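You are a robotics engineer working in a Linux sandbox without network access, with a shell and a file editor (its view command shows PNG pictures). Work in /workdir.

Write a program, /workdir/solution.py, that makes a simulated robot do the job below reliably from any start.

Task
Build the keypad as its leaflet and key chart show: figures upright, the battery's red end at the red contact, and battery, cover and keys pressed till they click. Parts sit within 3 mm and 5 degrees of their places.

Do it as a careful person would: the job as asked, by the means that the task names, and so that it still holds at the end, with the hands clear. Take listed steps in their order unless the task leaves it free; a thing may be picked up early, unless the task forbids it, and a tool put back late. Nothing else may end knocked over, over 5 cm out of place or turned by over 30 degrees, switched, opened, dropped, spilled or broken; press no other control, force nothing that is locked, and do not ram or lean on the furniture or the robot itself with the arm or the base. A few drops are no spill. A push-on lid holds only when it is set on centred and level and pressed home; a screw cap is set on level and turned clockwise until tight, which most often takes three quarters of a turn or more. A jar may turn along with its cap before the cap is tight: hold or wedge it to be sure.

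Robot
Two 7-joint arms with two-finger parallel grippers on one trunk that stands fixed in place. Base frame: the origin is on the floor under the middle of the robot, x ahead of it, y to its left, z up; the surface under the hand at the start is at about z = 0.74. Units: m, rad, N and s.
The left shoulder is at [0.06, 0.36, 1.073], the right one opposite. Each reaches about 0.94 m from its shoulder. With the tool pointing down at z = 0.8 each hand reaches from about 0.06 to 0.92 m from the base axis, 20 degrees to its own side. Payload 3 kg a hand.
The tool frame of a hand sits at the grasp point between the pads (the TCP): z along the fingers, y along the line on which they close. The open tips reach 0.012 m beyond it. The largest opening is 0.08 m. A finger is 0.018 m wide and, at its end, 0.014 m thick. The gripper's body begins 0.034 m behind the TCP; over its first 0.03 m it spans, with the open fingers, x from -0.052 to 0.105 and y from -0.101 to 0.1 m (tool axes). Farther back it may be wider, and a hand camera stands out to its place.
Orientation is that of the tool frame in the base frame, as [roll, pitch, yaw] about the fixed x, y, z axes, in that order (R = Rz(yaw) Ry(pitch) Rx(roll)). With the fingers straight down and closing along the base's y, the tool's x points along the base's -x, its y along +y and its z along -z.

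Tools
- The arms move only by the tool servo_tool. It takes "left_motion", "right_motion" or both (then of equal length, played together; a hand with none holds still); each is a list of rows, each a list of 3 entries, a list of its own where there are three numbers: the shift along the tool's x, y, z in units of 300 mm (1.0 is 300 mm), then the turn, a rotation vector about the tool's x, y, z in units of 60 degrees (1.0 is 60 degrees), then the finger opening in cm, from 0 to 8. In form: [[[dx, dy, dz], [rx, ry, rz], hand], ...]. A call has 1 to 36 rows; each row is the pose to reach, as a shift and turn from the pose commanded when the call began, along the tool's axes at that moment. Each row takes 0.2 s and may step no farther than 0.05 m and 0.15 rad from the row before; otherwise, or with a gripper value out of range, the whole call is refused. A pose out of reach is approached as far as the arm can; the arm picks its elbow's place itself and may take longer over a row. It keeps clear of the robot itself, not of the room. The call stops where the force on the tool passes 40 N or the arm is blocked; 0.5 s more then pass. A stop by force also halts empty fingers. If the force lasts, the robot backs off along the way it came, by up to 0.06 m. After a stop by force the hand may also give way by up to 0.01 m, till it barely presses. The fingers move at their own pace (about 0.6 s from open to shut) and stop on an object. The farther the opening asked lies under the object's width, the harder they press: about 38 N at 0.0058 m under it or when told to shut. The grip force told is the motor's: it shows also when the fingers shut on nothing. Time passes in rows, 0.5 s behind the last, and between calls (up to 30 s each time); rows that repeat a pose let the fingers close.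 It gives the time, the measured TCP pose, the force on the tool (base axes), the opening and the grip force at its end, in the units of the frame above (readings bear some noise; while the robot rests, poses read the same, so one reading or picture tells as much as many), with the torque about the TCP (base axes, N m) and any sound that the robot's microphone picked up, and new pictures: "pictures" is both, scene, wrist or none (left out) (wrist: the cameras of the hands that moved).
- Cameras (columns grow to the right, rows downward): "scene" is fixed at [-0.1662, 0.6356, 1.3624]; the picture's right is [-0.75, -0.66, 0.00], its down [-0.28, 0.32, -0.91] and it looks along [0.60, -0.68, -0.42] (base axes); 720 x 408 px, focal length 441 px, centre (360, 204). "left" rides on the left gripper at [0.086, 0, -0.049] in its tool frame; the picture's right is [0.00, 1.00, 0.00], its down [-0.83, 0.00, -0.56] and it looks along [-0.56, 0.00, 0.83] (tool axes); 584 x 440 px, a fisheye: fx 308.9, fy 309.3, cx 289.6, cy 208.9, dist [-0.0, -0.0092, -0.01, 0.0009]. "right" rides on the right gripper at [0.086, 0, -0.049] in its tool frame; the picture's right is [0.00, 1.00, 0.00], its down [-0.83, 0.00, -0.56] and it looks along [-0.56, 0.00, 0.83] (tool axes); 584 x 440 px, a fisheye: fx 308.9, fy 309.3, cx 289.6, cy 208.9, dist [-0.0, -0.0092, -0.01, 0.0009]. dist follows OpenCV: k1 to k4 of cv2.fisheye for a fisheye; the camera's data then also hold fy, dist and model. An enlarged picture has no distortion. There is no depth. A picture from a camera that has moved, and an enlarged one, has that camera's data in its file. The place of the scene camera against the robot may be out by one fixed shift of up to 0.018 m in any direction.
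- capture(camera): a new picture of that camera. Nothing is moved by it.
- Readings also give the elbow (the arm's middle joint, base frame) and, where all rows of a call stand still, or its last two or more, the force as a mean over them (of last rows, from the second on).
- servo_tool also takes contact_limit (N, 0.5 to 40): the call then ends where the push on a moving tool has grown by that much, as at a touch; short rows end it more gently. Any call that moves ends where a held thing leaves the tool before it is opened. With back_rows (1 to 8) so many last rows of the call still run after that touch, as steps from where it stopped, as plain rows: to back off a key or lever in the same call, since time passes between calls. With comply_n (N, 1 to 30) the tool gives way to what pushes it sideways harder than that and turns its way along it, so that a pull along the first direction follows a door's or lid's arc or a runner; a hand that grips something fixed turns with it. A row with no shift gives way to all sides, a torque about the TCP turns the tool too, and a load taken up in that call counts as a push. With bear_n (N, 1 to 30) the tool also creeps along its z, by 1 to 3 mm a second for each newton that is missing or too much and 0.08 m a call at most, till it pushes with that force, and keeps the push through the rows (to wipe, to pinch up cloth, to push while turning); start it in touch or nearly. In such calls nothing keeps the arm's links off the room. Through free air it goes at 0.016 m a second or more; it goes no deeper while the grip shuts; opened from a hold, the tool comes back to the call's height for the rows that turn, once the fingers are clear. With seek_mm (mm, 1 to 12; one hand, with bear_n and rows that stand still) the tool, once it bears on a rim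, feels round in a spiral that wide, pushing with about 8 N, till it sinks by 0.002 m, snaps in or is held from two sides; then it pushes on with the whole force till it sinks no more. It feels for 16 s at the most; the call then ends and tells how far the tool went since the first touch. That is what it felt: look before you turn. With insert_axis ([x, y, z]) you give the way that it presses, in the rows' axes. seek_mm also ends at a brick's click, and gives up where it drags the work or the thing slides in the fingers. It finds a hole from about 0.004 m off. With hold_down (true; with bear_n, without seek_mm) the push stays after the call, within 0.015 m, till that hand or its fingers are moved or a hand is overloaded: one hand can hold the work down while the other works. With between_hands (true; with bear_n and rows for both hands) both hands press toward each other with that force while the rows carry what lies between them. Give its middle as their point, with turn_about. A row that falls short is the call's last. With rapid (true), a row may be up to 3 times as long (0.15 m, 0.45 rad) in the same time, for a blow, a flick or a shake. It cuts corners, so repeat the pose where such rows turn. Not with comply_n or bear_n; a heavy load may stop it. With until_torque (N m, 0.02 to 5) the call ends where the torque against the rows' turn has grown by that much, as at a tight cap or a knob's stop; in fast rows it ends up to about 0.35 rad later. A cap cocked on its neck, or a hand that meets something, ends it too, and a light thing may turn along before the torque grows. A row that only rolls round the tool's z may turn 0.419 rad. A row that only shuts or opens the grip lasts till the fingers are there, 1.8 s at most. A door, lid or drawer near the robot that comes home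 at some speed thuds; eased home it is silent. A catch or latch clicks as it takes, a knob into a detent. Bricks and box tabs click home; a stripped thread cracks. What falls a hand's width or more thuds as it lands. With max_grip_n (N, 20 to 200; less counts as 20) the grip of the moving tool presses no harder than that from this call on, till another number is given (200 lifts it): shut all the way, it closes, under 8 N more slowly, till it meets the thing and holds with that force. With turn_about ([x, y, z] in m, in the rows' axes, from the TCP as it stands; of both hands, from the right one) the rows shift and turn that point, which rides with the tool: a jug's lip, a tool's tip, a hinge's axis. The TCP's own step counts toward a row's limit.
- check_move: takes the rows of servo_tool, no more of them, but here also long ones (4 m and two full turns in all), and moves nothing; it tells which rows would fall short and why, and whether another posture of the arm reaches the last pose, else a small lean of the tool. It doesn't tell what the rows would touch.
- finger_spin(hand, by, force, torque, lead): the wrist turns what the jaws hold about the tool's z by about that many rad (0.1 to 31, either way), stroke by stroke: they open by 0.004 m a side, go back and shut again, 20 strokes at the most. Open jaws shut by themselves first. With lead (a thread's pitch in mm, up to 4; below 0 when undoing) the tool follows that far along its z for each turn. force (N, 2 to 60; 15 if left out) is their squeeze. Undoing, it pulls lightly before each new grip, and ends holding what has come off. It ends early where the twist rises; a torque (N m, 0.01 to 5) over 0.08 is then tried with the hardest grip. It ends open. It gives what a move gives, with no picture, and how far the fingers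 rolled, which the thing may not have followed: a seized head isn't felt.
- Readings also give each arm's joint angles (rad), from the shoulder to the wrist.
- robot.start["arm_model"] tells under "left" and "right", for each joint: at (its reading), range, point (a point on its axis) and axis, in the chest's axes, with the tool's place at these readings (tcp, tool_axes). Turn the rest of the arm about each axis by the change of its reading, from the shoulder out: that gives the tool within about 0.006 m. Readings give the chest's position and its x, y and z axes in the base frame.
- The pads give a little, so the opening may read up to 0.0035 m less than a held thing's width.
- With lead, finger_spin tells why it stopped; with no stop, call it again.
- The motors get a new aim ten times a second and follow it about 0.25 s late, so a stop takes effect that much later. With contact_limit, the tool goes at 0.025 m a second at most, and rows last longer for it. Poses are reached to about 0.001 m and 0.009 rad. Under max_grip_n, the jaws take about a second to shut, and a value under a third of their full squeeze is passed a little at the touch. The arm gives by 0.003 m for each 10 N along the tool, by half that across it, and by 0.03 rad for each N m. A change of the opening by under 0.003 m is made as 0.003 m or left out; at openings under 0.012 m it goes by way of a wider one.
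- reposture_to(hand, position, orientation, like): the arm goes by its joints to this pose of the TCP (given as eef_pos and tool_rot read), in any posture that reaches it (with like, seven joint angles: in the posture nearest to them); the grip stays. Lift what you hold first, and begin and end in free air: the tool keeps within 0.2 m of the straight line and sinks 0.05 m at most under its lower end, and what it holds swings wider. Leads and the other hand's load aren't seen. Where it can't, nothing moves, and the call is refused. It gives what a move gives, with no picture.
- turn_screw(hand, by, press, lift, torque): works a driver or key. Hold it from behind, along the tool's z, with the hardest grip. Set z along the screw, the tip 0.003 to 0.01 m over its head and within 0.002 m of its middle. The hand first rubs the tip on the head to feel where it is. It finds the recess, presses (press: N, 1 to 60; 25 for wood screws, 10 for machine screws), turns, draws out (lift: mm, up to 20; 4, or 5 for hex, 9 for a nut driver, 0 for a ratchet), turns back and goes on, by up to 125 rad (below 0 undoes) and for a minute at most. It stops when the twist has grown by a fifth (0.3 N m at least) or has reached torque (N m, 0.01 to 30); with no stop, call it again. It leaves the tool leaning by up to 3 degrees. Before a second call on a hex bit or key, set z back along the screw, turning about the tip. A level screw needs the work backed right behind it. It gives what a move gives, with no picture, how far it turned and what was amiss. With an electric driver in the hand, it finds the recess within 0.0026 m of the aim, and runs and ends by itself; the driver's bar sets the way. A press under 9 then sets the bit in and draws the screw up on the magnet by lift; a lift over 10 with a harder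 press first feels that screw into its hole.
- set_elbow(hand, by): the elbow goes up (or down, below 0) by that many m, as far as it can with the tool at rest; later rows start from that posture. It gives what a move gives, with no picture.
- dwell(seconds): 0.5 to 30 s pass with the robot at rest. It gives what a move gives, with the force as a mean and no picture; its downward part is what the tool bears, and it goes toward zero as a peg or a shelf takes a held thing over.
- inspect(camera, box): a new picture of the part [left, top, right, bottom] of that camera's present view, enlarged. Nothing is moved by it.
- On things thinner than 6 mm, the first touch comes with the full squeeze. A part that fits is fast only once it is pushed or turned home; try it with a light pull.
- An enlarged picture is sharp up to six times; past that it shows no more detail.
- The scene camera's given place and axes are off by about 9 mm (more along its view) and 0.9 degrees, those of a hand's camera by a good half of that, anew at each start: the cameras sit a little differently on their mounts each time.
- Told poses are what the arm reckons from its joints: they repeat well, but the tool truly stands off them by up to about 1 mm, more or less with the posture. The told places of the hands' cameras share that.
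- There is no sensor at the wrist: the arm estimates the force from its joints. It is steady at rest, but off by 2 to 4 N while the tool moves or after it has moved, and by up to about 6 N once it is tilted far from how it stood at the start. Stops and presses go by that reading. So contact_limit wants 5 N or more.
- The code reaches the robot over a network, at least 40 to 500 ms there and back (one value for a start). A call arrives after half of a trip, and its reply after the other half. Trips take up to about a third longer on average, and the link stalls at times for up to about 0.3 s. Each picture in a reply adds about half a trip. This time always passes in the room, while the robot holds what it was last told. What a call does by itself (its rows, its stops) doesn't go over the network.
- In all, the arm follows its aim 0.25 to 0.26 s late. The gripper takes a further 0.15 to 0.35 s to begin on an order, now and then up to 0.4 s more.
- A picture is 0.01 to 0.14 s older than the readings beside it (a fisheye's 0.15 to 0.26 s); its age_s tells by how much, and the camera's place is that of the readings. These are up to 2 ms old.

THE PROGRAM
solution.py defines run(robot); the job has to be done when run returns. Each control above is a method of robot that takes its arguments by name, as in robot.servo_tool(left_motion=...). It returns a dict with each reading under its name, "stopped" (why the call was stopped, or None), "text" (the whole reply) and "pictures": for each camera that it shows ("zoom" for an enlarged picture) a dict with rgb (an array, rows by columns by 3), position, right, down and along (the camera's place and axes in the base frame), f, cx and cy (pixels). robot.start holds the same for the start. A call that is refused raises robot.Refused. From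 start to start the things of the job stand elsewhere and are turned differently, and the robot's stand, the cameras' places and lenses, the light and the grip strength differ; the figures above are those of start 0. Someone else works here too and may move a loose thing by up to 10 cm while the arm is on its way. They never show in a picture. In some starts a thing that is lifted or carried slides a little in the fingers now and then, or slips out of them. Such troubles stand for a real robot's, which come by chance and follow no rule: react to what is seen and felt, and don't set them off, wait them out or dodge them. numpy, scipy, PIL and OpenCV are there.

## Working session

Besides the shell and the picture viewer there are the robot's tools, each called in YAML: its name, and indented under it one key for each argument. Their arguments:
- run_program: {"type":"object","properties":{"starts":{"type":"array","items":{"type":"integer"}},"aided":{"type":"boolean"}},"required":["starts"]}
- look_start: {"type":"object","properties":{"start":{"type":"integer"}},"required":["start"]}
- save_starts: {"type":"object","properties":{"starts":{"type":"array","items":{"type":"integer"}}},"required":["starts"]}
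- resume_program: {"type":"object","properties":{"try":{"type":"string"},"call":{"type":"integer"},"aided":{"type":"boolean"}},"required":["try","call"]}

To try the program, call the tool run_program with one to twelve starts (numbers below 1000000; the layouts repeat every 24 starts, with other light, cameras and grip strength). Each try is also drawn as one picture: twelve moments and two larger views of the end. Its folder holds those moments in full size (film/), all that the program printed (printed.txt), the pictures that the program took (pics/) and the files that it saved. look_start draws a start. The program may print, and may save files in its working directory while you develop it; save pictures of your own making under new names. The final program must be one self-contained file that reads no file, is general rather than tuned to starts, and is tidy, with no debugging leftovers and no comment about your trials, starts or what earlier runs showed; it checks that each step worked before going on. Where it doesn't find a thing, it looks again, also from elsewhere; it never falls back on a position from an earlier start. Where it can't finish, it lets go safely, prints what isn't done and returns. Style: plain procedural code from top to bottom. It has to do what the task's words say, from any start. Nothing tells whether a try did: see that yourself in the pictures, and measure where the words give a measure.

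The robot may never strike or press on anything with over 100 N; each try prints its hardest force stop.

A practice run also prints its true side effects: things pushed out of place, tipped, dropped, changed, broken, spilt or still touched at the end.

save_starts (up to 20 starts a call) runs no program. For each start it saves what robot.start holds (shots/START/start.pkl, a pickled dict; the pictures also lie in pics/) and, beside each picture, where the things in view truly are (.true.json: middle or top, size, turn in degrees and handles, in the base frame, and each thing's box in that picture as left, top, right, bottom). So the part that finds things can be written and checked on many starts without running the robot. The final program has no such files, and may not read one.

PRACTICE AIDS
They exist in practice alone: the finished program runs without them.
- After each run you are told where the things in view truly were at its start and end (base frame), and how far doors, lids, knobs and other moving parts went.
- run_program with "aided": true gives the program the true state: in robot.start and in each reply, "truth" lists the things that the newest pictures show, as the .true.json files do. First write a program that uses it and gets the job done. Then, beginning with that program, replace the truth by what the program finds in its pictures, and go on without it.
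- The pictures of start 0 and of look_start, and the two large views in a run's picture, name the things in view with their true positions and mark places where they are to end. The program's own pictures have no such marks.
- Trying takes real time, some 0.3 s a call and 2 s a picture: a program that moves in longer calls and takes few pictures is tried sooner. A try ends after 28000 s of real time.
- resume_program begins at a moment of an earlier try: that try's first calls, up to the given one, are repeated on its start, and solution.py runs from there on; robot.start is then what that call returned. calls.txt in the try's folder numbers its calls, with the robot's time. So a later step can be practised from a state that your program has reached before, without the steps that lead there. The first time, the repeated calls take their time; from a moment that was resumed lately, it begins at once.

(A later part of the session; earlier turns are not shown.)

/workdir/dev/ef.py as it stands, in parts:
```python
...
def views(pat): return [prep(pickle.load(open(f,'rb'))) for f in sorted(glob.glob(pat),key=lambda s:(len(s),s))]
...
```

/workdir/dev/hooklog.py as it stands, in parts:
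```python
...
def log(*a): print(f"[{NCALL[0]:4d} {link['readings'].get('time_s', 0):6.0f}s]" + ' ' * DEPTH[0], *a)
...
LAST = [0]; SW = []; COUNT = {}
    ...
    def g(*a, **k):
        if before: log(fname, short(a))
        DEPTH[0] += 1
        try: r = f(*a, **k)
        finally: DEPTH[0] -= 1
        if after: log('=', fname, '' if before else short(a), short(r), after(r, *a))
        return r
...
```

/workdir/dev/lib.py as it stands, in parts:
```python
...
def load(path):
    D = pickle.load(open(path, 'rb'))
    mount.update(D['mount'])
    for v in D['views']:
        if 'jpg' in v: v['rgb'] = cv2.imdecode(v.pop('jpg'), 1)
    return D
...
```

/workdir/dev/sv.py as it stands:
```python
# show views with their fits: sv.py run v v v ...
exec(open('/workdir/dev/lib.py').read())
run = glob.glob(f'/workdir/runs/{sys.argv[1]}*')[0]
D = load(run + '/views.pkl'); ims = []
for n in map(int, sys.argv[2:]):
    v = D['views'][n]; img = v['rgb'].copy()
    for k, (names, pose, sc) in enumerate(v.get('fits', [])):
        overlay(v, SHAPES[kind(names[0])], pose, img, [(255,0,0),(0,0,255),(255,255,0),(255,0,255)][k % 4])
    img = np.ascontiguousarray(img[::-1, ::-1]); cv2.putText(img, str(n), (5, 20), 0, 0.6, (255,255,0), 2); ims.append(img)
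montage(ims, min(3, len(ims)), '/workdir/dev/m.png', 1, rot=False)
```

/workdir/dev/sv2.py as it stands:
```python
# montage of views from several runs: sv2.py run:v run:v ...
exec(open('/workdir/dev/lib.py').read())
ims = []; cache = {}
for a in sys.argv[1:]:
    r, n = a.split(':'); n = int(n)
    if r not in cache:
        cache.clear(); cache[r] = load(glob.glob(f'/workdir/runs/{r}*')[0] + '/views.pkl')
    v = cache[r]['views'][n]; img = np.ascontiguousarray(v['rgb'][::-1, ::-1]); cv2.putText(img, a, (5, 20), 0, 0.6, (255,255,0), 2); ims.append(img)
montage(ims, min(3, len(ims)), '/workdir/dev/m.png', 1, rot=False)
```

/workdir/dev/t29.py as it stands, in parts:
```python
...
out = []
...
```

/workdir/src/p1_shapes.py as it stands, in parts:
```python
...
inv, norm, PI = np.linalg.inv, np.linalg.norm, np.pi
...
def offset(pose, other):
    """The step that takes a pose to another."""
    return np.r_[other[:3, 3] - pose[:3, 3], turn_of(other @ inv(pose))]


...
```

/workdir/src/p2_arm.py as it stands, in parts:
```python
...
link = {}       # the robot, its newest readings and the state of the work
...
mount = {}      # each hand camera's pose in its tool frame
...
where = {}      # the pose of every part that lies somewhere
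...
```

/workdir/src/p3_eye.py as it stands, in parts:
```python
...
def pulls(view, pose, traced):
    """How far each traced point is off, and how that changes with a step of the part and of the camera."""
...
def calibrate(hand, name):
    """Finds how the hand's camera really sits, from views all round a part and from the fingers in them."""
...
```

```bash
cd /workdir; grep -n "battery" runs/038_start75/log.txt | cut -c1-215 | head -30; echo; grep -n "(3,\|, 3)" runs/038_start84/log.txt | cut -c1-200 | head -8;  python3 dev/sv.py 038_start73 13 14 15 16 17
```

```text
7:[  56    137s]  = examine_battery ([840.  366.  755.2]) <[825.2 354.1 755.9] [ -1.  -1. 125.]> sc [0.64] v22 err [-0.8 -0.9 -0.1] [ 0.5 -0.7  0.3] tilt 0
35:[ 148    320s] set_aside (battery)
36:[ 148    320s]  pick (battery, {hand: left, grip: <[-0.   0.4  8.9] [124. 124.  -6.]>, width: 29.61, opening: 37.61, cost: 0.69})
37:[ 150    329s]   = look_again (left, battery) None <[825.5 354.3 755.5] [ -0.  -1. 125.]>sc [0.8] v51err [-0.5 -0.7 -0.5] [ 0.3 -0.5 -0.2] tilt 0
38:[ 156    338s]   !! the fingers did not shut on battery sc [] v51
39:Looking again: the fingers did not shut on battery.
40:[ 159    345s] take_stock (battery)
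44:[ 190    417s]  = examine_battery ([896.  262.  755.8]) <[880.  264.2 755.2] [-1. -1. 79.]> sc [0.61] v64 err [ 0.  -0.8 -0.8] [-0.3 -1.7 -0. ] tilt 93
45:[ 190    417s] set_aside (battery)
46:[ 190    417s]  pick (battery, {hand: left, grip: <[ -0.  -12.3  12.2] [ 113. -113.   26.]>, width: 30.60, opening: 38.60, cost: 2.72})
47:[ 194    441s]   = look_again (left, battery) None <[880.5 264.  756.2] [-1. -1. 80.]>sc [0.74] v65err [ 0.5 -1.   0.2] [-0.2 -1.1  0.8] tilt 93
48:[ 201    451s]   !! the fingers did not shut on battery sc [] v65
49:Looking again: the fingers did not shut on battery.
50:[ 205    461s] take_stock (battery)
54:[ 236    532s]  = examine_battery ([896.  264.  755.8]) <[880.  267.2 755.3] [-1. -1. 84.]> sc [0.63] v78 err [-1.  -0.8 -0.7] [-0.2 -1.6 -0.2] tilt 68
55:[ 236    532s] set_aside (battery)
56:[ 236    532s]  pick (battery, {hand: left, grip: <[ -0.  -12.1  12.3] [ 111. -111.   29.]>, width: 30.59, opening: 38.59, cost: 0.79})
57:[ 240    555s]   = look_again (left, battery) None <[880.3 266.9 756.4] [-1. -1. 84.]>sc [0.72] v79err [-0.7 -1.1  0.4] [-0.1 -1.1  0.5] tilt 68
58:[ 246    564s]   !! the fingers did not shut on battery sc [] v79
59:Looking again: the fingers did not shut on battery.
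60:[ 250    574s] take_stock (battery)
64:[ 279    638s]  = examine_battery ([896.  266.  755.8]) <[879.7 266.2 755.3] [-1. -1. 89.]> sc [0.64] v92 err [-0.3 -0.8 -0.7] [-0.  -1.7  0.1] tilt 68
65:[ 279    638s] set_aside (battery)
66:[ 279    638s]  pick (battery, {hand: left, grip: <[ 0.  -2.7 10.9] [ 108. -108.   33.]>, width: 40.82, opening: 48.82, cost: 0.98})
67:[ 283    658s]   = look_again (left, battery) None <[879.6 266.1 755.5] [-1. -1. 90.]>sc [0.63, 0.64] v93err [-0.4 -0.9 -0.5] [-0.  -0.7  0.5] tilt 68
68:[ 289    668s]   !! the fingers did not shut on battery sc [] v93
69:Looking again: the fingers did not shut on battery.
70:[ 293    678s] take_stock (battery)
74:[ 325    751s]  = examine_battery ([894.  282.  755.8]) <[876.1 280.2 755.5] [-1. -1. 96.]> sc [0.69] v106 err [-0.9 -0.8 -0.5] [ 0.1 -1.1 -0.2] tilt 22
75:[ 325    751s] set_aside (battery)

14:[  70    171s]  = examine_key ([890.  -62.  756.5]) (3, <[889.9 -61.9 756.4] [  0.  -1. -39.]>) sc [0.94, 0.94] v29 err [-0.1  0.1  0.4] [ 0.1 -0.6  0.2] tilt 0
34:[ 124    270s]  pick (3, {hand: right, grip: <[-2.6  0.  10.7] [-170.   -0.  -58.]>, width: 27.01, opening: 35.01, cost: 2.54})
42:[ 157    359s]  = examine_key ([912.   26.  756.4]) (3, <[912.7  25.3 756.5] [ 0. -1.  3.]>) sc [0.92, 0.92] v54 err [-0.3  0.3  0.5] [ 0.4 -0.5 -0.1] tilt 0
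50:[ 186    434s]  = examine_key ([912.   24.  756.4]) (3, <[912.6  25.3 756.5] [ 1. -1.  4.]>) sc [0.92, 0.92] v66 err [-0.4  0.3  0.5] [ 0.6 -0.5  0.6] tilt 0
58:[ 216    508s]  = examine_key ([912.   24.  756.4]) (3, <[912.4  25.2 756.7] [ 1. -1.  4.]>) sc [0.97, 0.97] v78 err [-0.6  0.2  0.7] [ 0.6 -0.6  0.8] tilt 0
66:[ 245    578s]  = examine_key ([912.   26.  756.4]) (3, <[912.5  25.  756.7] [ 1. -1.  4.]>) sc [0.98, 0.98] v90 err [-0.5  0.   0.7] [ 0.5 -0.6  0.5] tilt 0
74:[ 277    656s]  = examine_key ([912.   24.  756.4]) (3, <[912.6  25.  756.3] [ 0. -1.  3.]>) sc [0.91, 0.91] v102 err [-0.4 -0.   0.3] [ 0.4 -0.6 -0.1] tilt 0
187:[ 627   1258s]  = examine_key ([910.   26.  756.4]) (3, <[912.7  25.  756.4] [ 0. -0.  3.]>) sc [0.94, 0.94] v168 err [-0.3  0.   0.4] [ 0.4 -0.5 -0. ] tilt 0
```

View /workdir/dev/m.png

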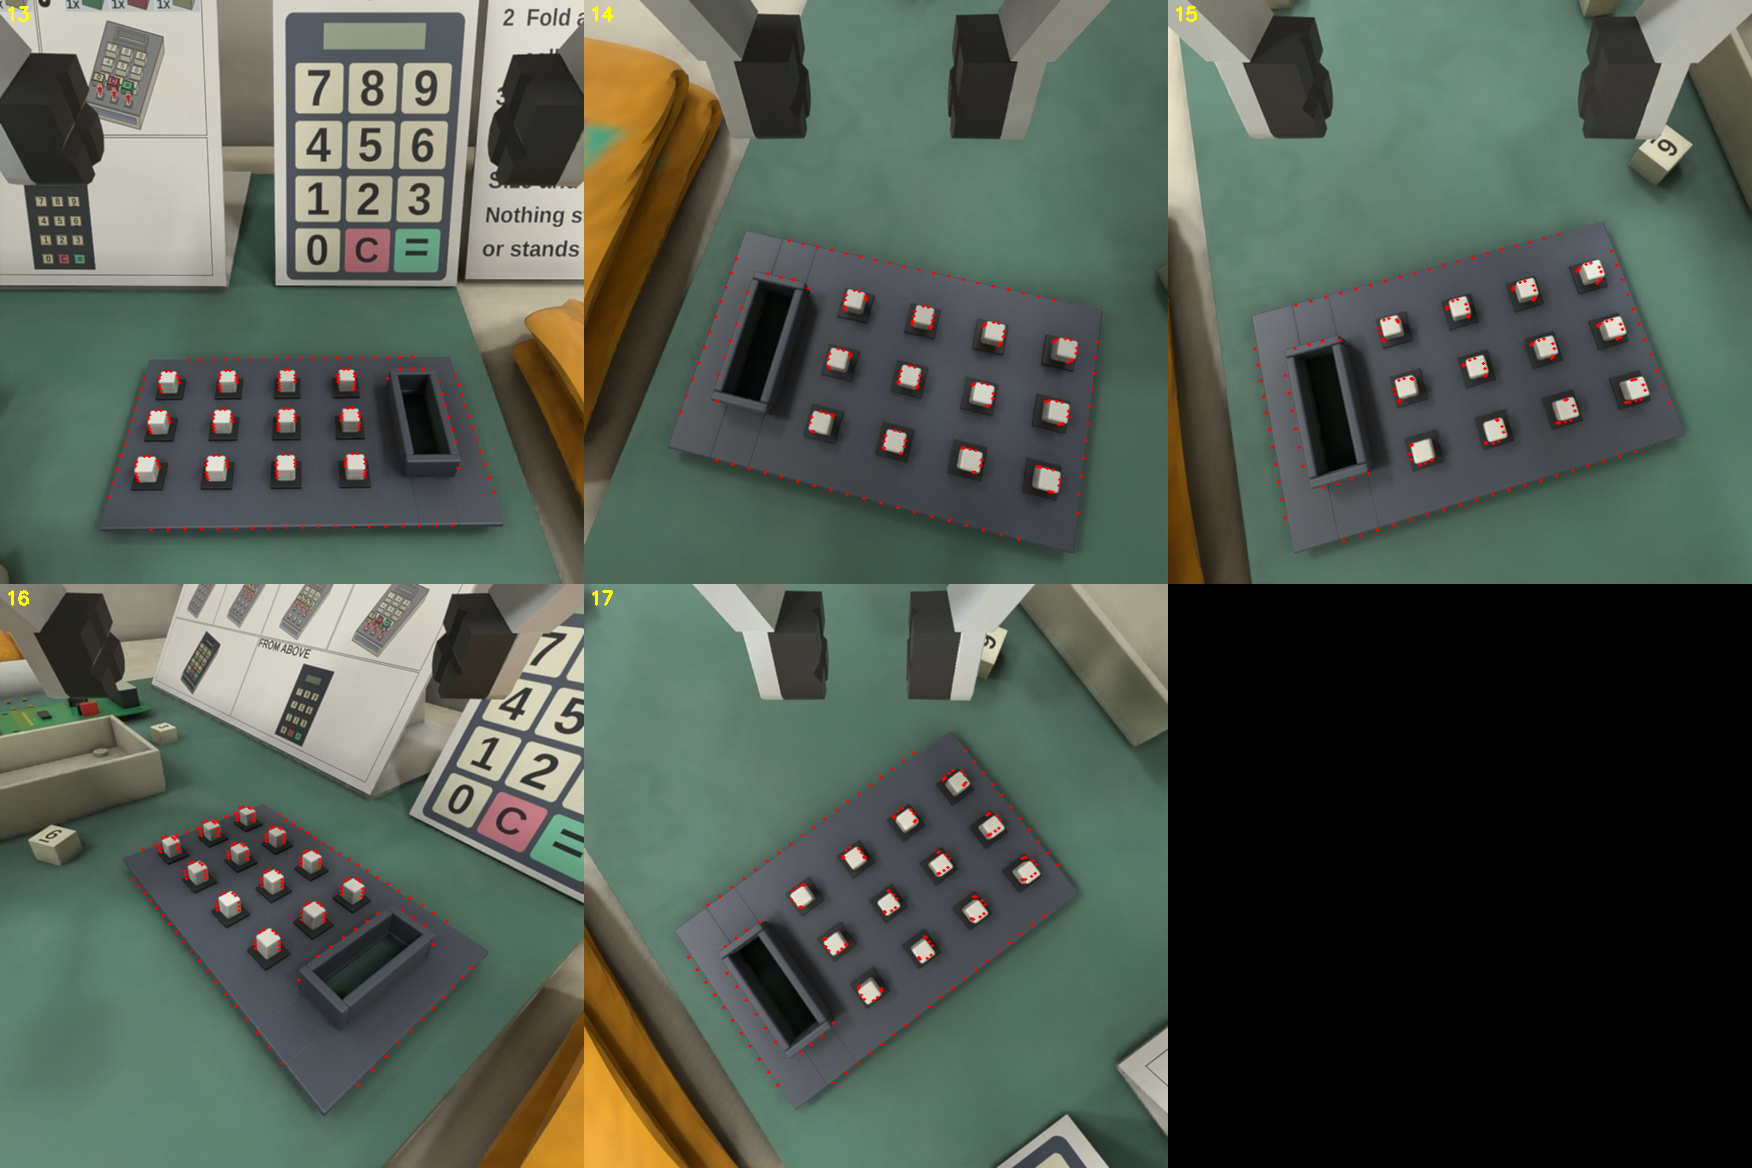

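```bash
cd /workdir; cat > dev/t35.py <<'EOF'
# replay calibrations
exec(open('/workdir/dev/lib.py').read())
np.set_printoptions(precision=2, suppress=True, linewidth=200)
link.update(chest=np.array([0, 0, 1073.]), calibrated=[])
_adj = adjust_mount; LAST = {}
def adjust_mount(hand, name, first, views, traced, tips, scale):
    r = _adj(hand, name, first, views, traced, tips, scale)
    LAST['m'] = np.array([np.median(abs(pulls(v, where[name], e)[0])) for v, e in zip(views, traced)]); LAST['mount'] = mount[hand]
    LAST['tips'] = np.array([np.median(abs(pulls(v, v['tool'], e)[0])) for v, e in zip(views, tips)])
    return r
for r in sys.argv[1:]:
  for run in sorted(glob.glob(f'/workdir/runs/{r}*')):
    D = load(run + '/views.pkl')
    for hand, name, n in (('left', 'board', 8), ('right', 'cover', 13)):
        vs = iter(D['views'][n:n + 5]); where.clear(); where.update(D['views'][n]['where']); tool = lambda h: np.eye(4)
        look_from = lambda *a, **k: None; zoom = lambda *a: next(vs); m0 = mount[hand]
        try: calibrate(hand, name); ok = 'ok '
        except Trouble as e: ok = 'BAD'
        print(run[-12:], hand, ok, LAST['m'], LAST['tips'], offset(np.eye(4), inv(m0) @ LAST['mount']) * [1, 1, 1, 57.3, 57.3, 57.3], where[name][:3, 3], flush=True)
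EOF
python3 dev/t35.py 038 > dev/o1.txt & python3 dev/t35.py 037 > dev/o2.txt; wait; cat dev/o1.txt dev/o2.txt
```

```text
/038_start72 left ok  [0.26 0.17 0.1  0.13 0.12] [0.03 0.05 0.06 0.04 0.04] [-0.  0. -0.  0.  0. -0.] [815.45 224.94 758.4 ]
/038_start72 right ok  [0.12 0.1  0.11 0.09 0.12] [0.03 0.12 0.06 0.05 0.05] [ 0.01 -0.   -0.   -0.   -0.    0.01] [ 815.03 -115.    749.05]
/038_start73 left ok  [0.1  0.09 0.14 0.11 0.1 ] [0.05 0.05 0.07 0.07 0.06] [-0.01 -0.01 -0.   -0.    0.   -0.  ] [865.87 324.93 758.95]
/038_start73 right BAD [0.75 0.16 0.1  0.46 0.2 ] [0.08 0.06 0.03 0.08 0.03] [-1.14  0.1  -0.03 -0.04  0.51 -0.24] [867.01 -58.67 747.47]
/038_start74 left ok  [0.16 0.14 0.13 0.11 0.13] [0.03 0.04 0.03 0.05 0.08] [-0.  0.  0.  0.  0.  0.] [816.12  24.53 759.89]
/038_start74 right ok  [0.08 0.1  0.09 0.15 0.12] [0.03 0.05 0.05 0.07 0.04] [-0.02 -0.   -0.   -0.    0.01 -0.01] [ 828.89 -330.23  749.57]
/038_start75 left ok  [0.17 0.1  0.11 0.25 0.1 ] [0.02 0.03 0.06 0.05 0.05] [ 0.   -0.01 -0.   -0.   -0.    0.  ] [815.5  224.31 758.72]
/038_start75 right ok  [0.24 0.09 0.08 0.19 0.18] [0.04 0.05 0.06 0.05 0.03] [ 0.    0.01 -0.    0.   -0.   -0.  ] [ 814.31 -114.85  748.64]
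/038_start78 left ok  [0.09 0.1  0.12 0.11 0.1 ] [0.03 0.04 0.06 0.06 0.06] [ 0.01 -0.    0.   -0.   -0.    0.  ] [866.32 324.26 759.66]
/038_start78 right ok  [0.1  0.11 0.12 0.1  0.08] [0.03 0.08 0.04 0.06 0.06] [ 0.  0. -0.  0. -0.  0.] [862.29 -33.37 748.  ]
/038_start84 left ok  [0.17 0.1  0.09 0.07 0.11] [0.03 0.1  0.08 0.05 0.09] [-0. -0. -0. -0.  0. -0.] [815.92 175.15 758.73]
/038_start84 right ok  [0.11 0.19 0.15 0.13 0.17] [0.06 0.05 0.08 0.05 0.09] [ 0.01 -0.   -0.   -0.   -0.    0.  ] [ 814.87 -164.74  749.44]
/037_start51 left ok  [0.09 0.08 0.1  0.11 0.12] [0.04 0.03 0.04 0.04 0.04] [-0.01  0.    0.    0.    0.   -0.  ] [816.02 224.76 758.8 ]
/037_start51 right ok  [0.14 0.15 0.08 0.08 0.11] [0.02 0.03 0.08 0.03 0.07] [ 0.    0.01 -0.    0.   -0.    0.  ] [ 814.95 -114.9   749.12]
/037_start55 left ok  [0.11 0.12 0.18 0.09 0.13] [0.06 0.1  0.06 0.08 0.09] [ 0.01  0.    0.    0.   -0.    0.  ] [816.08 224.35 758.73]
/037_start55 right ok  [0.22 0.11 0.14 0.12 0.12] [0.04 0.03 0.08 0.05 0.04] [-0.  0.  0. -0.  0. -0.] [ 845.75 -146.69  749.27]
/037_start60 left ok  [0.19 0.14 0.1  0.31 0.15] [0.02 0.05 0.06 0.05 0.08] [ 0.01 -0.   -0.   -0.   -0.    0.  ] [816.11 174.69 759.01]
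/037_start60 right ok  [0.29 0.14 0.22 0.13 0.11] [0.04 0.05 0.07 0.03 0.06] [ 0.02  0.    0.    0.   -0.01  0.01] [ 815.28 -165.09  748.99]
/037_start65 left ok  [0.12 0.09 0.15 0.18 0.1 ] [0.02 0.03 0.07 0.05 0.06] [-0.    0.01 -0.    0.01  0.   -0.  ] [816.08 225.57 758.4 ]
/037_start65 right ok  [0.19 0.11 0.14 0.1  0.16] [0.04 0.09 0.05 0.05 0.04] [ 0.01 -0.    0.   -0.   -0.    0.  ] [ 815.37 -115.92  749.77]
/037_start66 left ok  [0.4  0.24 0.08 0.15 0.25] [0.05 0.06 0.06 0.06 0.1 ] [ 0.03 -0.   -0.   -0.   -0.01  0.01] [815.94 222.87 758.7 ]
/037_start66 right ok  [0.22 0.28 0.11 0.12 0.11] [0.05 0.04 0.04 0.05 0.05] [ 0.01 -0.   -0.   -0.   -0.    0.01] [ 847.82 -157.82  749.37]
/037_start70 left ok  [0.12 0.1  0.16 0.1  0.11] [0.02 0.07 0.05 0.07 0.08] [-0.01 -0.01  0.   -0.01  0.   -0.  ] [815.95 224.9  758.5 ]
/037_start70 right ok  [0.11 0.12 0.21 0.12 0.12] [0.06 0.03 0.06 0.05 0.08] [-0.   -0.01 -0.   -0.    0.   -0.  ] [ 815.24 -115.39  749.53]
```

```bash
cd /workdir; ls runs/038_start75 | head; sed -n '199,203p;244,248p;287,291p' runs/038_start75/calls.txt | cut -c1-260; python3 dev/sv2.py 038_start75:64 038_start75:65 038_start75:93 038_start84:54 038_start84:53 038_start72:61; python3 -c "
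import cv2; m=cv2.imread('/workdir/dev/m.png'); cv2.imwrite('/workdir/dev/m.png', cv2.resize(m,None,fx=0.75,fy=0.75,interpolation=cv2.INTER_AREA))"
```

```text
calls.txt
film
film.png
log.txt
pics
printed.txt
solution.py
views.pkl
199 448.3 s servo_tool
200 449.5 s servo_tool
201 451.1 s servo_tool
202 452.8 s servo_tool
203 453.6 s servo_tool
244 561.1 s servo_tool
245 562.3 s servo_tool
246 563.9 s servo_tool
247 565.5 s servo_tool
248 566.4 s servo_tool
287 665.0 s servo_tool
288 666.4 s servo_tool
289 668.1 s servo_tool
290 669.7 s servo_tool
291 670.6 s servo_tool
```

View /workdir/dev/m.png

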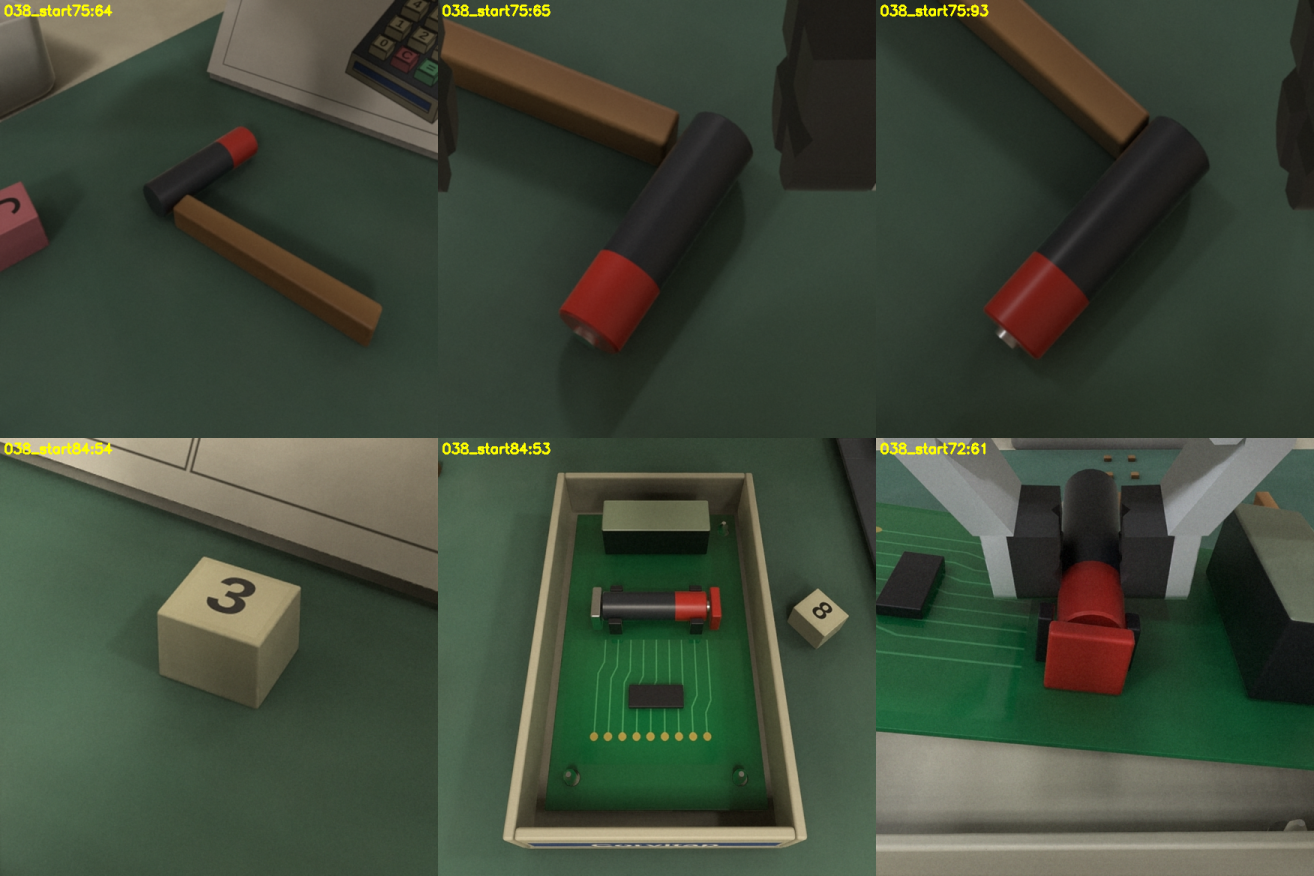

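```bash
cd /workdir; awk '/pick \(battery/{f=1} f{print; n++} n>62{exit}' runs/038_start72/log.txt | grep -v "examine_key\|~" | cut -c1-235 | head -44; grep -n -B3 -A8 "7 has not been found sc" runs/038_start72/log.txt | grep -v "(None, None)" | cut -c1-200; grep -n "(7, \|, 7)" runs/038_start72/log.txt | cut -c1-200
```

```text
[ 151    324s] pick (battery, {hand: right, grip: <[ 0.  -7.1 10.5] [-113.  113.   26.]>, width: 14.00, opening: 21.00, cost: 2.79})
[ 154    334s]  = look_again (right, battery) None <[663.  139.7 756.5] [  -1.    1. -116.]>sc [0.89] v51err [-2.   0.7  0.5] [0.4 0.9 0. ] tilt 0
[ 163    346s] place (right, 14.00)
[ 166    353s]  = watch (right, right, <[ 0.3 -7.  10.8] [-113.  113.   26.]>) 0.51 [-0.37  0.06 51.67  0.74 -0.07  0.28]sc [0.78, 0.75] v52err [ 0.5 -1.6  0.4] [0.6 0.  0.2] tilt 1
[ 173    360s]  = watch (right, right, <[ 0.3 -7.  10.8] [-113.  113.   26.]>) 2.86 [-0.17 -2.79 14.83 -0.95 -0.    0.4 ]sc [0.58, 0.75, 0.72] v53err [-0.1 -5.6  0.7] [-0.8  0.  -0. ] tilt 0
[ 177    364s]  = watch (right, right, <[ 0.3 -7.  10.8] [-113.  113.   26.]>) 0.54 [-0.3  -0.17 14.13  1.39 -0.02  0.43]sc [0.57, 0.56, 0.68, 0.68] v54err [ 0.6 -5.6  0.9] [1.4 0.  0. ] tilt 1
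[ 178    368s]    * servo_tool 11 (right hand): the force on the tool changed by as much as [] {'right': ([752.1, 51.5, 784.9], 12.5)}
[ 180    369s]  = watch (right, right, <[ 0.3 -7.  10.8] [-113.  113.   26.]>) 6.62 [-0.82  5.38 53.86 16.86 -0.2  -0.74]sc [0.34, 0.75, 0.74] v55err [-0.1  0.1  0.1] [16.7 -0.2  0.3] tilt 17
[ 180    369s]     SLID battery [-2.33 -0.42 -1.05] tilt 17 open 12.5 seen [-2.5  -0.3  -1.12]
[ 188    378s]  = watch (right, right, <[ 0.3 -7.  10.8] [-113.  113.   26.]>) 3.61 [ 0.74 -3.52 15.22 -1.6  -0.12 -0.01]sc [0.28, 0.78, 0.77] v56err [ 0.3 -2.5  2. ] [-1.6 -0.   0.1] tilt 1
[ 192    382s]  = watch (right, right, <[ 0.3 -7.  10.8] [-113.  113.   26.]>) 1.10 [ 0.39  1.01 13.53  0.2  -0.07 -0.06]sc [0.31, 0.78, 0.77] v57err [-0.1 -3.3  1.3] [0.2 0.  0.1] tilt 2
[ 192    382s]     SLID battery [-3.13 -0.36 -1.33] tilt 2 open 12.5 seen [-0.07 -0.31 -3.17]
[ 196    386s]  = watch (right, right, <[ 0.3 -7.  10.8] [-113.  113.   26.]>) 0.94 [ 0.76  0.48 13.95  0.63 -0.08 -0.11]sc [0.38, 0.79, 0.74] v58err [ 0.6 -1.6  0.5] [0.6 0.  0. ] tilt 1
[ 196    386s]     SLID battery [-2.31  0.32 -1.61] tilt 1 open 12.5 seen [-0.85 -0.31 -2.41]
[ 200    389s]  = watch (right, right, <[ 0.3 -7.  10.8] [-113.  113.   26.]>) 0.62 [ 0.58  0.16 14.83 -0.16 -0.08  0.04]sc [0.3, 0.84, 0.76] v59err [ 0.3 -1.8  0.3] [-0.1 -0.   0.1] tilt 1
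[ 200    389s]     SLID battery [-2.68 -0.06 -1.82] tilt 1 open 12.5 seen [-0.98 -0.32 -2.37]
[ 204    393s]  = watch (right, right, <[ 0.3 -7.  10.8] [-113.  113.   26.]>) 0.55 [ 0.53  0.14 14.33 -0.14 -0.14  0.02]sc [0.4, 0.85, 0.76] v60err [ 0.  -1.7  1. ] [-0.2 -0.   0.1] tilt 1
[ 204    393s]     SLID battery [-2.47 -0.28 -1.06] tilt 1 open 12.5 seen [-0.99 -0.31 -2.35]
[ 205    396s]    * servo_tool 11 (right hand): the force on the tool changed by as much as [] {'right': ([751.7, 50.1, 783.4], 12.5)}
[ 207    398s]   !! the board is not where it was sc [0.36, 0.58, 0.11, 0.16] v61
[ 207    398s]     SLID battery [-3.05 -0.06 -4.17] tilt 12 open 12.5 seen [-1.59 -0.32 -3.95]
Looking again: the board is not where it was.
[ 208    399s] put_down (right, <[601.4   2.  766.3] [   0. -177.    0.]>, 20.50)
[ 210    406s]    * servo_tool 8 (right hand): the force on the tool changed by as much as  ['heard: snap'] {'right': ([602.2, 2.2, 785.4], 12.5)}
[ 214    415s] take_stock (battery)
[ 235    466s]  = locate_big (cover) None <[ 815.1 -114.7  748.8] [-0. -0.  0.]>sc [0.85] v70err [ 0.1  0.3 -0.2] [-0.2 -0.3  0. ] tilt 0
[ 237    469s]  = locate_big (case) None <[740.   55.3 749.2] [-0.  0.  0.]>sc [0.88] v71err [0.  0.3 0.2] [-0.  0.  0.] tilt 0
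[ 239    472s]  = locate_big (board) None <[604.5  12.5 763.5] [ -1.   1. -90.]>sc [0.38, 0.74] v72err [-0.5  0.5 -0.5] [0.1 0.8 0.4] tilt 0
[ 243    482s]  = examine_battery ([584.    2.  772.5]) <[598.2   2.  773.8] [ -0.   0. -90.]> sc [0.56] v74 err [-6.8  1.  -0.2] [-0.   0.2  0.4] tilt 0
[ 333    761s] pick (board, {hand: left, grip: <[56.1  0.  23.6] [ -0. 172.   0.]>, width: 53.80, opening: 63.80, cost: -0.16})
[ 335    767s]  = look_again (left, board) None <[604.3  12.4 763.8] [ -0.   1. -90.]>sc [0.73] v112err [-0.7  0.4 -0.2] [0.1 0.7 0.2] tilt 0
[ 344    779s] place (left, 53.80)
[ 347    787s]  = watch (right, left, <[56.1 -0.8 24. ] [  0. 171.  -0.]>) 1.28 [ 1.11  0.3  53.28  0.1  -0.25 -0.11]sc [0.66, 0.66, 0.92] v113err [-0.1  1.6 -0.3] [ 0.2 -0.2  0. ] tilt 1
[ 352    793s]  = watch (right, left, <[56.1 -0.8 24. ] [  0. 171.  -0.]>) 0.54 [ 0.02 -0.49 14.38  0.27  0.17  0.03]sc [0.7, 0.96] v114err [-0.5  0.8  0.1] [0.2 0.3 0.2] tilt 0
[ 358    804s] = look_at_seat (board, left) None [ 0.06 -0.42 -0.73 -0.01 -0.02  0.01]sc [0.94, 0.72] v115err [-0.2 -0.1 -0.5] [-0.1  0.1 -0. ] tilt 0
[ 358    804s] set_aside (7)
[ 358    804s]  pick (7, {hand: left, grip: <[-0.  -0.   7.8] [-127. -127.   -0.]>, width: 24.93, opening: 32.93, cost: 1.38})
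[ 360    813s]   = look_again (left, 7) None <[848.6 350.3 756.2] [   0.    1. -154.]>sc [0.91] v116err [-0.4  0.3  0.2] [ 0.5  0.1 -0.3] tilt 0
[ 369    826s]  put_down (left, <[604.  66. 765.] [  0. 180.   0.]>, 32.93)
[ 371    833s]     * servo_tool 8 (left hand): the force on the tool changed by as much as w [] {'left': ([605.0, 65.6, 780.0], 17.6)}
[ 380    851s] set_aside (unread key at [600.   -70.   756.15])
[ 380    851s]  pick (unread key at [600.   -70.   756.15], {hand: left, grip: <[ -0.    1.9 -10.4] [ 20. -20.  88.]>, width: 18.00, opening: 28.00, cost: 0.93})
[ 382    862s]   = look_again (left, unread key at [600.   -70.   756.15]) None <[599.6 -59.  756.5] [ -13. -179.   -1.]>sc [0.97] v120
[ 386    870s]  put_down (left, <[615.2 -54.2 766.1] [-126.  -73.  -57.]>, 28.00)
93-[ 382    862s]   = look_again (left, unread key at [600.   -70.   756.15]) None <[599.6 -59.  756.5] [ -13. -179.   -1.]>sc [0.97] v120
94-[ 386    870s]  put_down (left, <[615.2 -54.2 766.1] [-126.  -73.  -57.]>, 28.00)
95-[ 405    925s]   = examine_key ([620.2 -45.6 758.8]) (9, <[618.3 -48.2 758.3] [ -30. -110.  110.]>) sc [0.66, 0.68, 0.97, 0.66, 0.71, 0.73, 0.67] v126 err [-0.7  0.8 -0.7] [ 78.  -45.3  -0.2] tilt 
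96:[ 405    925s] !! 7 has not been found sc [] v126
97-Looking again: 7 has not been found.
98-[ 407    931s] take_stock (7)
99-[ 428    981s]  = locate_big (cover) None <[ 814.9 -114.5  748.8] [-0. -0.  0.]>sc [0.82] v135err [-0.1  0.5 -0.2] [-0.1 -0.3  0. ] tilt 0
100-[ 430    984s]  = locate_big (case) None <[739.9  54.9 749.1] [-0.  0.  0.]>sc [0.93] v136err [-0.1 -0.1  0.1] [-0.1  0.2  0.1] tilt 0
101-[ 432    986s]  = locate_big (board) None <[741.   54.8 759.5] [0. 0. 0.]>sc [0.71] v137err [-0.  -0.2 -0.5] [0.  0.1 0.1] tilt 0
102-[ 435    997s]  = examine_key ([904.  292.  756.2]) (C, <[905.5 293.7 756. ] [   0.   -0. -143.]>) sc [0.99, 0.99] v138 err [-0.5 -0.3  0. ] [-0.  -0.2  0.1] tilt 0
103-[ 443   1016s]  = examine_key ([618.   72.  756.2]) (7, <[620.   72.1 758.5] [44. 99. 99.]>) sc [0.47, 0.57, 0.89, 0.75] v141 err [-0.   0.1 -0.5] [-60.2  66.5   0. ] tilt 90
104-[ 443   1016s] set_aside (1)
19:[  84    191s]  = examine_key ([850.  352.  756.9]) (7, <[848.5 349.8 755.9] [   0.    0. -154.]>) sc [0.98, 0.98] v34 err [-0.5 -0.2 -0.1] [ 0.3 -0.1 -0.3] tilt 0
86:[ 358    804s]  pick (7, {hand: left, grip: <[-0.  -0.   7.8] [-127. -127.   -0.]>, width: 24.93, opening: 32.93, cost: 1.38})
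87:[ 360    813s]   = look_again (left, 7) None <[848.6 350.3 756.2] [   0.    1. -154.]>sc [0.91] v116err [-0.4  0.3  0.2] [ 0.5  0.1 -0.3] tilt 0
103:[ 443   1016s]  = examine_key ([618.   72.  756.2]) (7, <[620.   72.1 758.5] [44. 99. 99.]>) sc [0.47, 0.57, 0.89, 0.75] v141 err [-0.   0.1 -0.5] [-60.2  66.5   0. ] tilt 90
120:[ 494   1116s]  pick (7, {hand: right, grip: <[-0.  12.5 -1.2] [ 57.  57. -76.]>, width: 18.00, opening: 25.00, cost: 1.45})
121:[ 496   1121s]   = look_again (right, 7) None <[620.1  71.8 759. ] [ 43.  98. 100.]>sc [0.98] v150err [ 0.1 -0.2 -0. ] [-59.6  65.9   0.1] tilt 90
123:[ 511   1152s]   = examine_key ([ 636.2 -109.8  758.7]) (7, <[ 636.4 -109.7  758.4] [69. 69. 69.]>) sc [0.6, 0.69, 0.96, 0.79] v153 err [ 0.4  0.3 -0.6] [ 0.4 89.7 -0.1] tilt 90
125:[ 511   1152s]  pick (7, {hand: right, grip: <[ 0.  12.5  1.3] [ 82. -82.  60.]>, width: 18.00, opening: 28.00, cost: 0.75})
126:[ 513   1163s]   = look_again (right, 7) None <[ 636.4 -109.9  758.8] [69. 69. 69.]>sc [0.94] v154err [ 0.4  0.1 -0.2] [-0.1 89.7 -0.1] tilt 90
132:[ 549   1242s]  = examine_key ([ 634.  -112.   756.1]) (7, <[ 636.  -110.1  759. ] [69. 69. 70.]>) sc [0.66, 0.66, 0.96, 0.83] v166 err [ 0.  -0.1 -0. ] [-0.2 89.9  0.2] tilt 90
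134:[ 549   1242s]  pick (7, {hand: right, grip: <[ 0.  13.1  1.9] [ 88. -88.  55.]>, width: 18.00, opening: 28.00, cost: 0.97})
135:[ 551   1255s]   = look_again (right, 7) None <[ 636.  -110.6  758.8] [69. 70. 69.]>sc [0.94] v167err [-0.  -0.6 -0.2] [-0.4 90.3  0. ] tilt 90
137:[ 565   1284s]   = examine_key ([ 636.2 -109.8  756.1]) (7, <[ 639.2 -111.1  756.3] [   0.   -0. -120.]>) sc [0.99, 0.99] v168 err [ 0.2 -0.1  0.3] [-0.3 -0.2 -0. ] tilt 0
138:[ 565   1284s] pick (7, {hand: left, grip: <[ 0.  -0.  14.3] [   0. -180.   -0.]>, width: 20.00, opening: 30.00, cost: -0.21})
139:[ 569   1295s]  = look_again (left, 7) None <[ 639.3 -110.6  756.7] [   0.    0. -120.]>sc [0.99] v169err [0.3 0.4 0.7] [ 0.3 -0.2  0. ] tilt 0
143:[ 584   1316s] = look_at_seat (7, left) None [-0.06 -0.17  1.24 -0.03 -0.32 -0.21]sc [0.82, 0.95] v172err [-0.7  0.4 -0.8] [ 0.  -0.3 -0.2] tilt 0
144:[ 584   1316s] press (7, (0, 0, 7.40), 20)
146:[ 587   1322s]  = look_at_seat (7, left) None clicked
```

```bash
cd /workdir; python3 - <<'EOF'
import re, glob, numpy as np
from scipy.spatial.transform import Rotation as R
rows = []
for f in sorted(glob.glob('/workdir/runs/0[23]*/log.txt')):
    L = open(f).read().splitlines(); on = False; out = []
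    for l in L:
        if re.search(r'\] +pick \(battery', l): on = True; out = []; g = re.search(r'grip: <\[([^\]]*)\] \[([^\]]*)\]', l); continue
        if on and re.search(r'\] +(pick|take_stock|press|put_down|= look_at_seat)', l):
            on = False
            if any('w' in o for o in out):
                M = R.from_rotvec(np.radians(np.array(g.group(2).split(), float))).as_matrix()
                rows.append((round(M[1, 0]), round(float(np.degrees(np.arcsin(M[2, 0])))), f[14:27], round(float(g.group(1).split()[1])), ' '.join(out)))
        if on:
            m = re.search(r'watch.*sc \[([^\]]*)\] v\d+err \[([^\]]*)\]', l)
            if m: e = m.group(2).split(); sc = m.group(1).split(','); out.append(f"w{float(e[1]):+.1f}({sc[0][1:]}{'*' if len(sc) > 2 else ''})")
            if 'snap' in l: out.append('SNAP')
            elif '* servo' in l: out.append('stop')
for r in sorted(rows): print(*r)
EOF
```

```text
-1 -26 038_start72/l -7 w-1.6(.78) w-5.6(.58*) w-5.6(.57*) stop w+0.1(.34*) w-2.5(.28*) w-3.3(.31*) w-1.6(.38*) w-1.8(.3*) w-1.7(.4*) stop
-1 -1 024_start2/lo 0 w-0.8(.82) w-1.1(.81) SNAP
-1 -1 026_start2/lo 0 w-0.7(.88) w-0.4(.81) SNAP
-1 -1 031_start32/l 0 w-0.7(.85) w-0.8(.86) SNAP
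-1 -1 032_start47/l 0 w-0.6(.81*) w-0.2(.84) SNAP
-1 0 024_start20/l 0 w-0.7(.84) w-1.2(.89) w-1.4(.89) w-0.6(.87) SNAP
-1 0 025_start2/lo 0 w-0.5(.84*) w-1.1(.8) w-1.1(.8) SNAP
-1 0 025_start20/l 0 w-1.5(.87) w-0.5(.84) SNAP
-1 0 031_start33/l 0 w-1.5(.79) w-0.8(.83) w-1.2(.81) SNAP
-1 0 033_start50/l 0 w-1.3(.86*) w-1.4(.9) w-1.3(.86) w-0.7(.9) w-1.5(.91) SNAP
-1 0 036_start58/l 0 w-0.0(.69) w-0.0(.84) w-0.2(.81) SNAP
-1 0 038_start74/l 0 w-1.3(.83*) w-0.6(.79) SNAP
-1 8 027_start15/l 1 w-0.8(.61*) w-1.3(.64) w-0.8(.73) SNAP
-1 34 032_start40/l 2 w+0.2(.81*) w+0.0(.79) SNAP
-1 42 027_start13/l 3 w+0.7(.62) w+0.2(.67) w+0.2(.75) SNAP
1 -17 037_start66/l 1 w+0.7(.37*) w-2.3(.47*) w+2.1(.47*) w+2.3(.47*) stop w-0.3(.2*) w+0.3(.38*) w-0.6(.34*) SNAP
1 -8 032_start42/l 6 w+0.8(.81) w+1.1(.81) SNAP
1 0 022_start6/lo 0 w+0.9(.87) w+0.3(.8) w+0.2(.82) SNAP
1 0 028_start13/l 0 w+0.8(.78*) w+1.7(.78) SNAP
1 0 028_start15/l 0 w+0.4(.8*) w-0.2(.84) w-0.0(.82) SNAP
1 0 029_start10/l 0 w+0.1(.81*) w+0.3(.77) w+0.4(.76) SNAP
1 0 030_start3/lo 0 w+0.0(.85) w+0.7(.78*) w+0.1(.8) SNAP
1 0 030_start5/lo 0 w-0.6(.87*) w+0.3(.77) SNAP
1 0 030_start6/lo 0 w+1.2(.79*) w+0.5(.77) SNAP
1 0 031_start34/l 0 w+0.4(.88) w+0.4(.8) w+0.0(.81) w+0.3(.77) w+0.4(.79) w+0.3(.82) SNAP
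1 0 031_start35/l 0 w-0.6(.8*) w+0.0(.85) SNAP
1 0 031_start36/l 0 w-0.7(.8*) w-0.7(.73) SNAP
1 0 031_start38/l 0 w+1.1(.8*) w+1.7(.79*) w+1.8(.77*) SNAP
1 0 032_start45/l 0 w-0.4(.73*) w-0.4(.88) SNAP
1 0 032_start46/l 0 w+1.4(.81*) w+0.5(.8) SNAP
1 0 033_start48/l 0 w+0.5(.72*) w+0.5(.76) w+0.7(.7) SNAP
1 0 033_start53/l 0 w+0.6(.85*) w+0.2(.82) w+0.3(.79) SNAP
1 0 033_start57/l 0 w-0.2(.81*) w+0.2(.76) w+0.0(.78) SNAP
1 0 036_start49/l 0 w+0.2(.81*) w+0.5(.82) SNAP
1 0 037_start51/l 0 w-0.2(.79*) w-0.2(.82) SNAP
1 0 037_start60/l 0 w+0.2(.83*) w-0.3(.81) w+0.2(.72) w+0.5(.77) SNAP
1 0 037_start65/l 0 w+1.1(.79*) w+0.2(.87) w+1.1(.86) SNAP
1 0 038_start78/l 0 w+0.2(.76) w+0.6(.83) w+0.3(.84) SNAP
1 0 038_start84/l 0 w+0.8(.81) w+0.6(.78) SNAP
1 1 024_start17/l 0 w-0.7(.72) w-0.9(.76) SNAP
1 1 026_start15/l 0 w+0.4(.71*) w+0.2(.84) SNAP
1 1 037_start70/l 0 w+0.8(.79*) w+0.6(.72) SNAP
1 2 033_start62/l 0 w-0.7(.87) w-0.8(.87) w-0.0(.86) w-0.7(.89) w-0.2(.88) w+0.1(.89) SNAP
1 5 025_start4/lo 1 w+0.8(.87) w+0.8(.87) SNAP
1 6 033_start52/l 1 w-0.3(.78) w-0.8(.81) SNAP
1 8 038_start75/l -1 w-0.4(.8*) w-0.3(.74) SNAP
1 16 036_start68/l -6 w-0.4(.88) w-0.4(.82) w-0.4(.8*) w-0.1(.84*) SNAP
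1 17 021_start0/lo -6 w+0.3(.81) w+0.6(.79*) SNAP
1 17 026_start1/lo -1 w-1.3(.96*) w-0.4(.85) w-1.1(.88*) SNAP
1 17 027_start1/lo -1 w-0.4(.92*) w-0.5(.83) w-0.9(.82*) w-0.4(.8) SNAP
1 17 028_start1/lo -1 w-0.6(.88*) w-0.7(.87*) SNAP
1 17 030_start7/lo -1 w+0.0(.88*) w+0.4(.8) SNAP
1 17 037_start55/l -1 w+0.3(.87) w-0.1(.86*) w-0.3(.85) SNAP
1 34 032_start43/l -2 w-0.2(.75*) w+0.4(.73) SNAP
```

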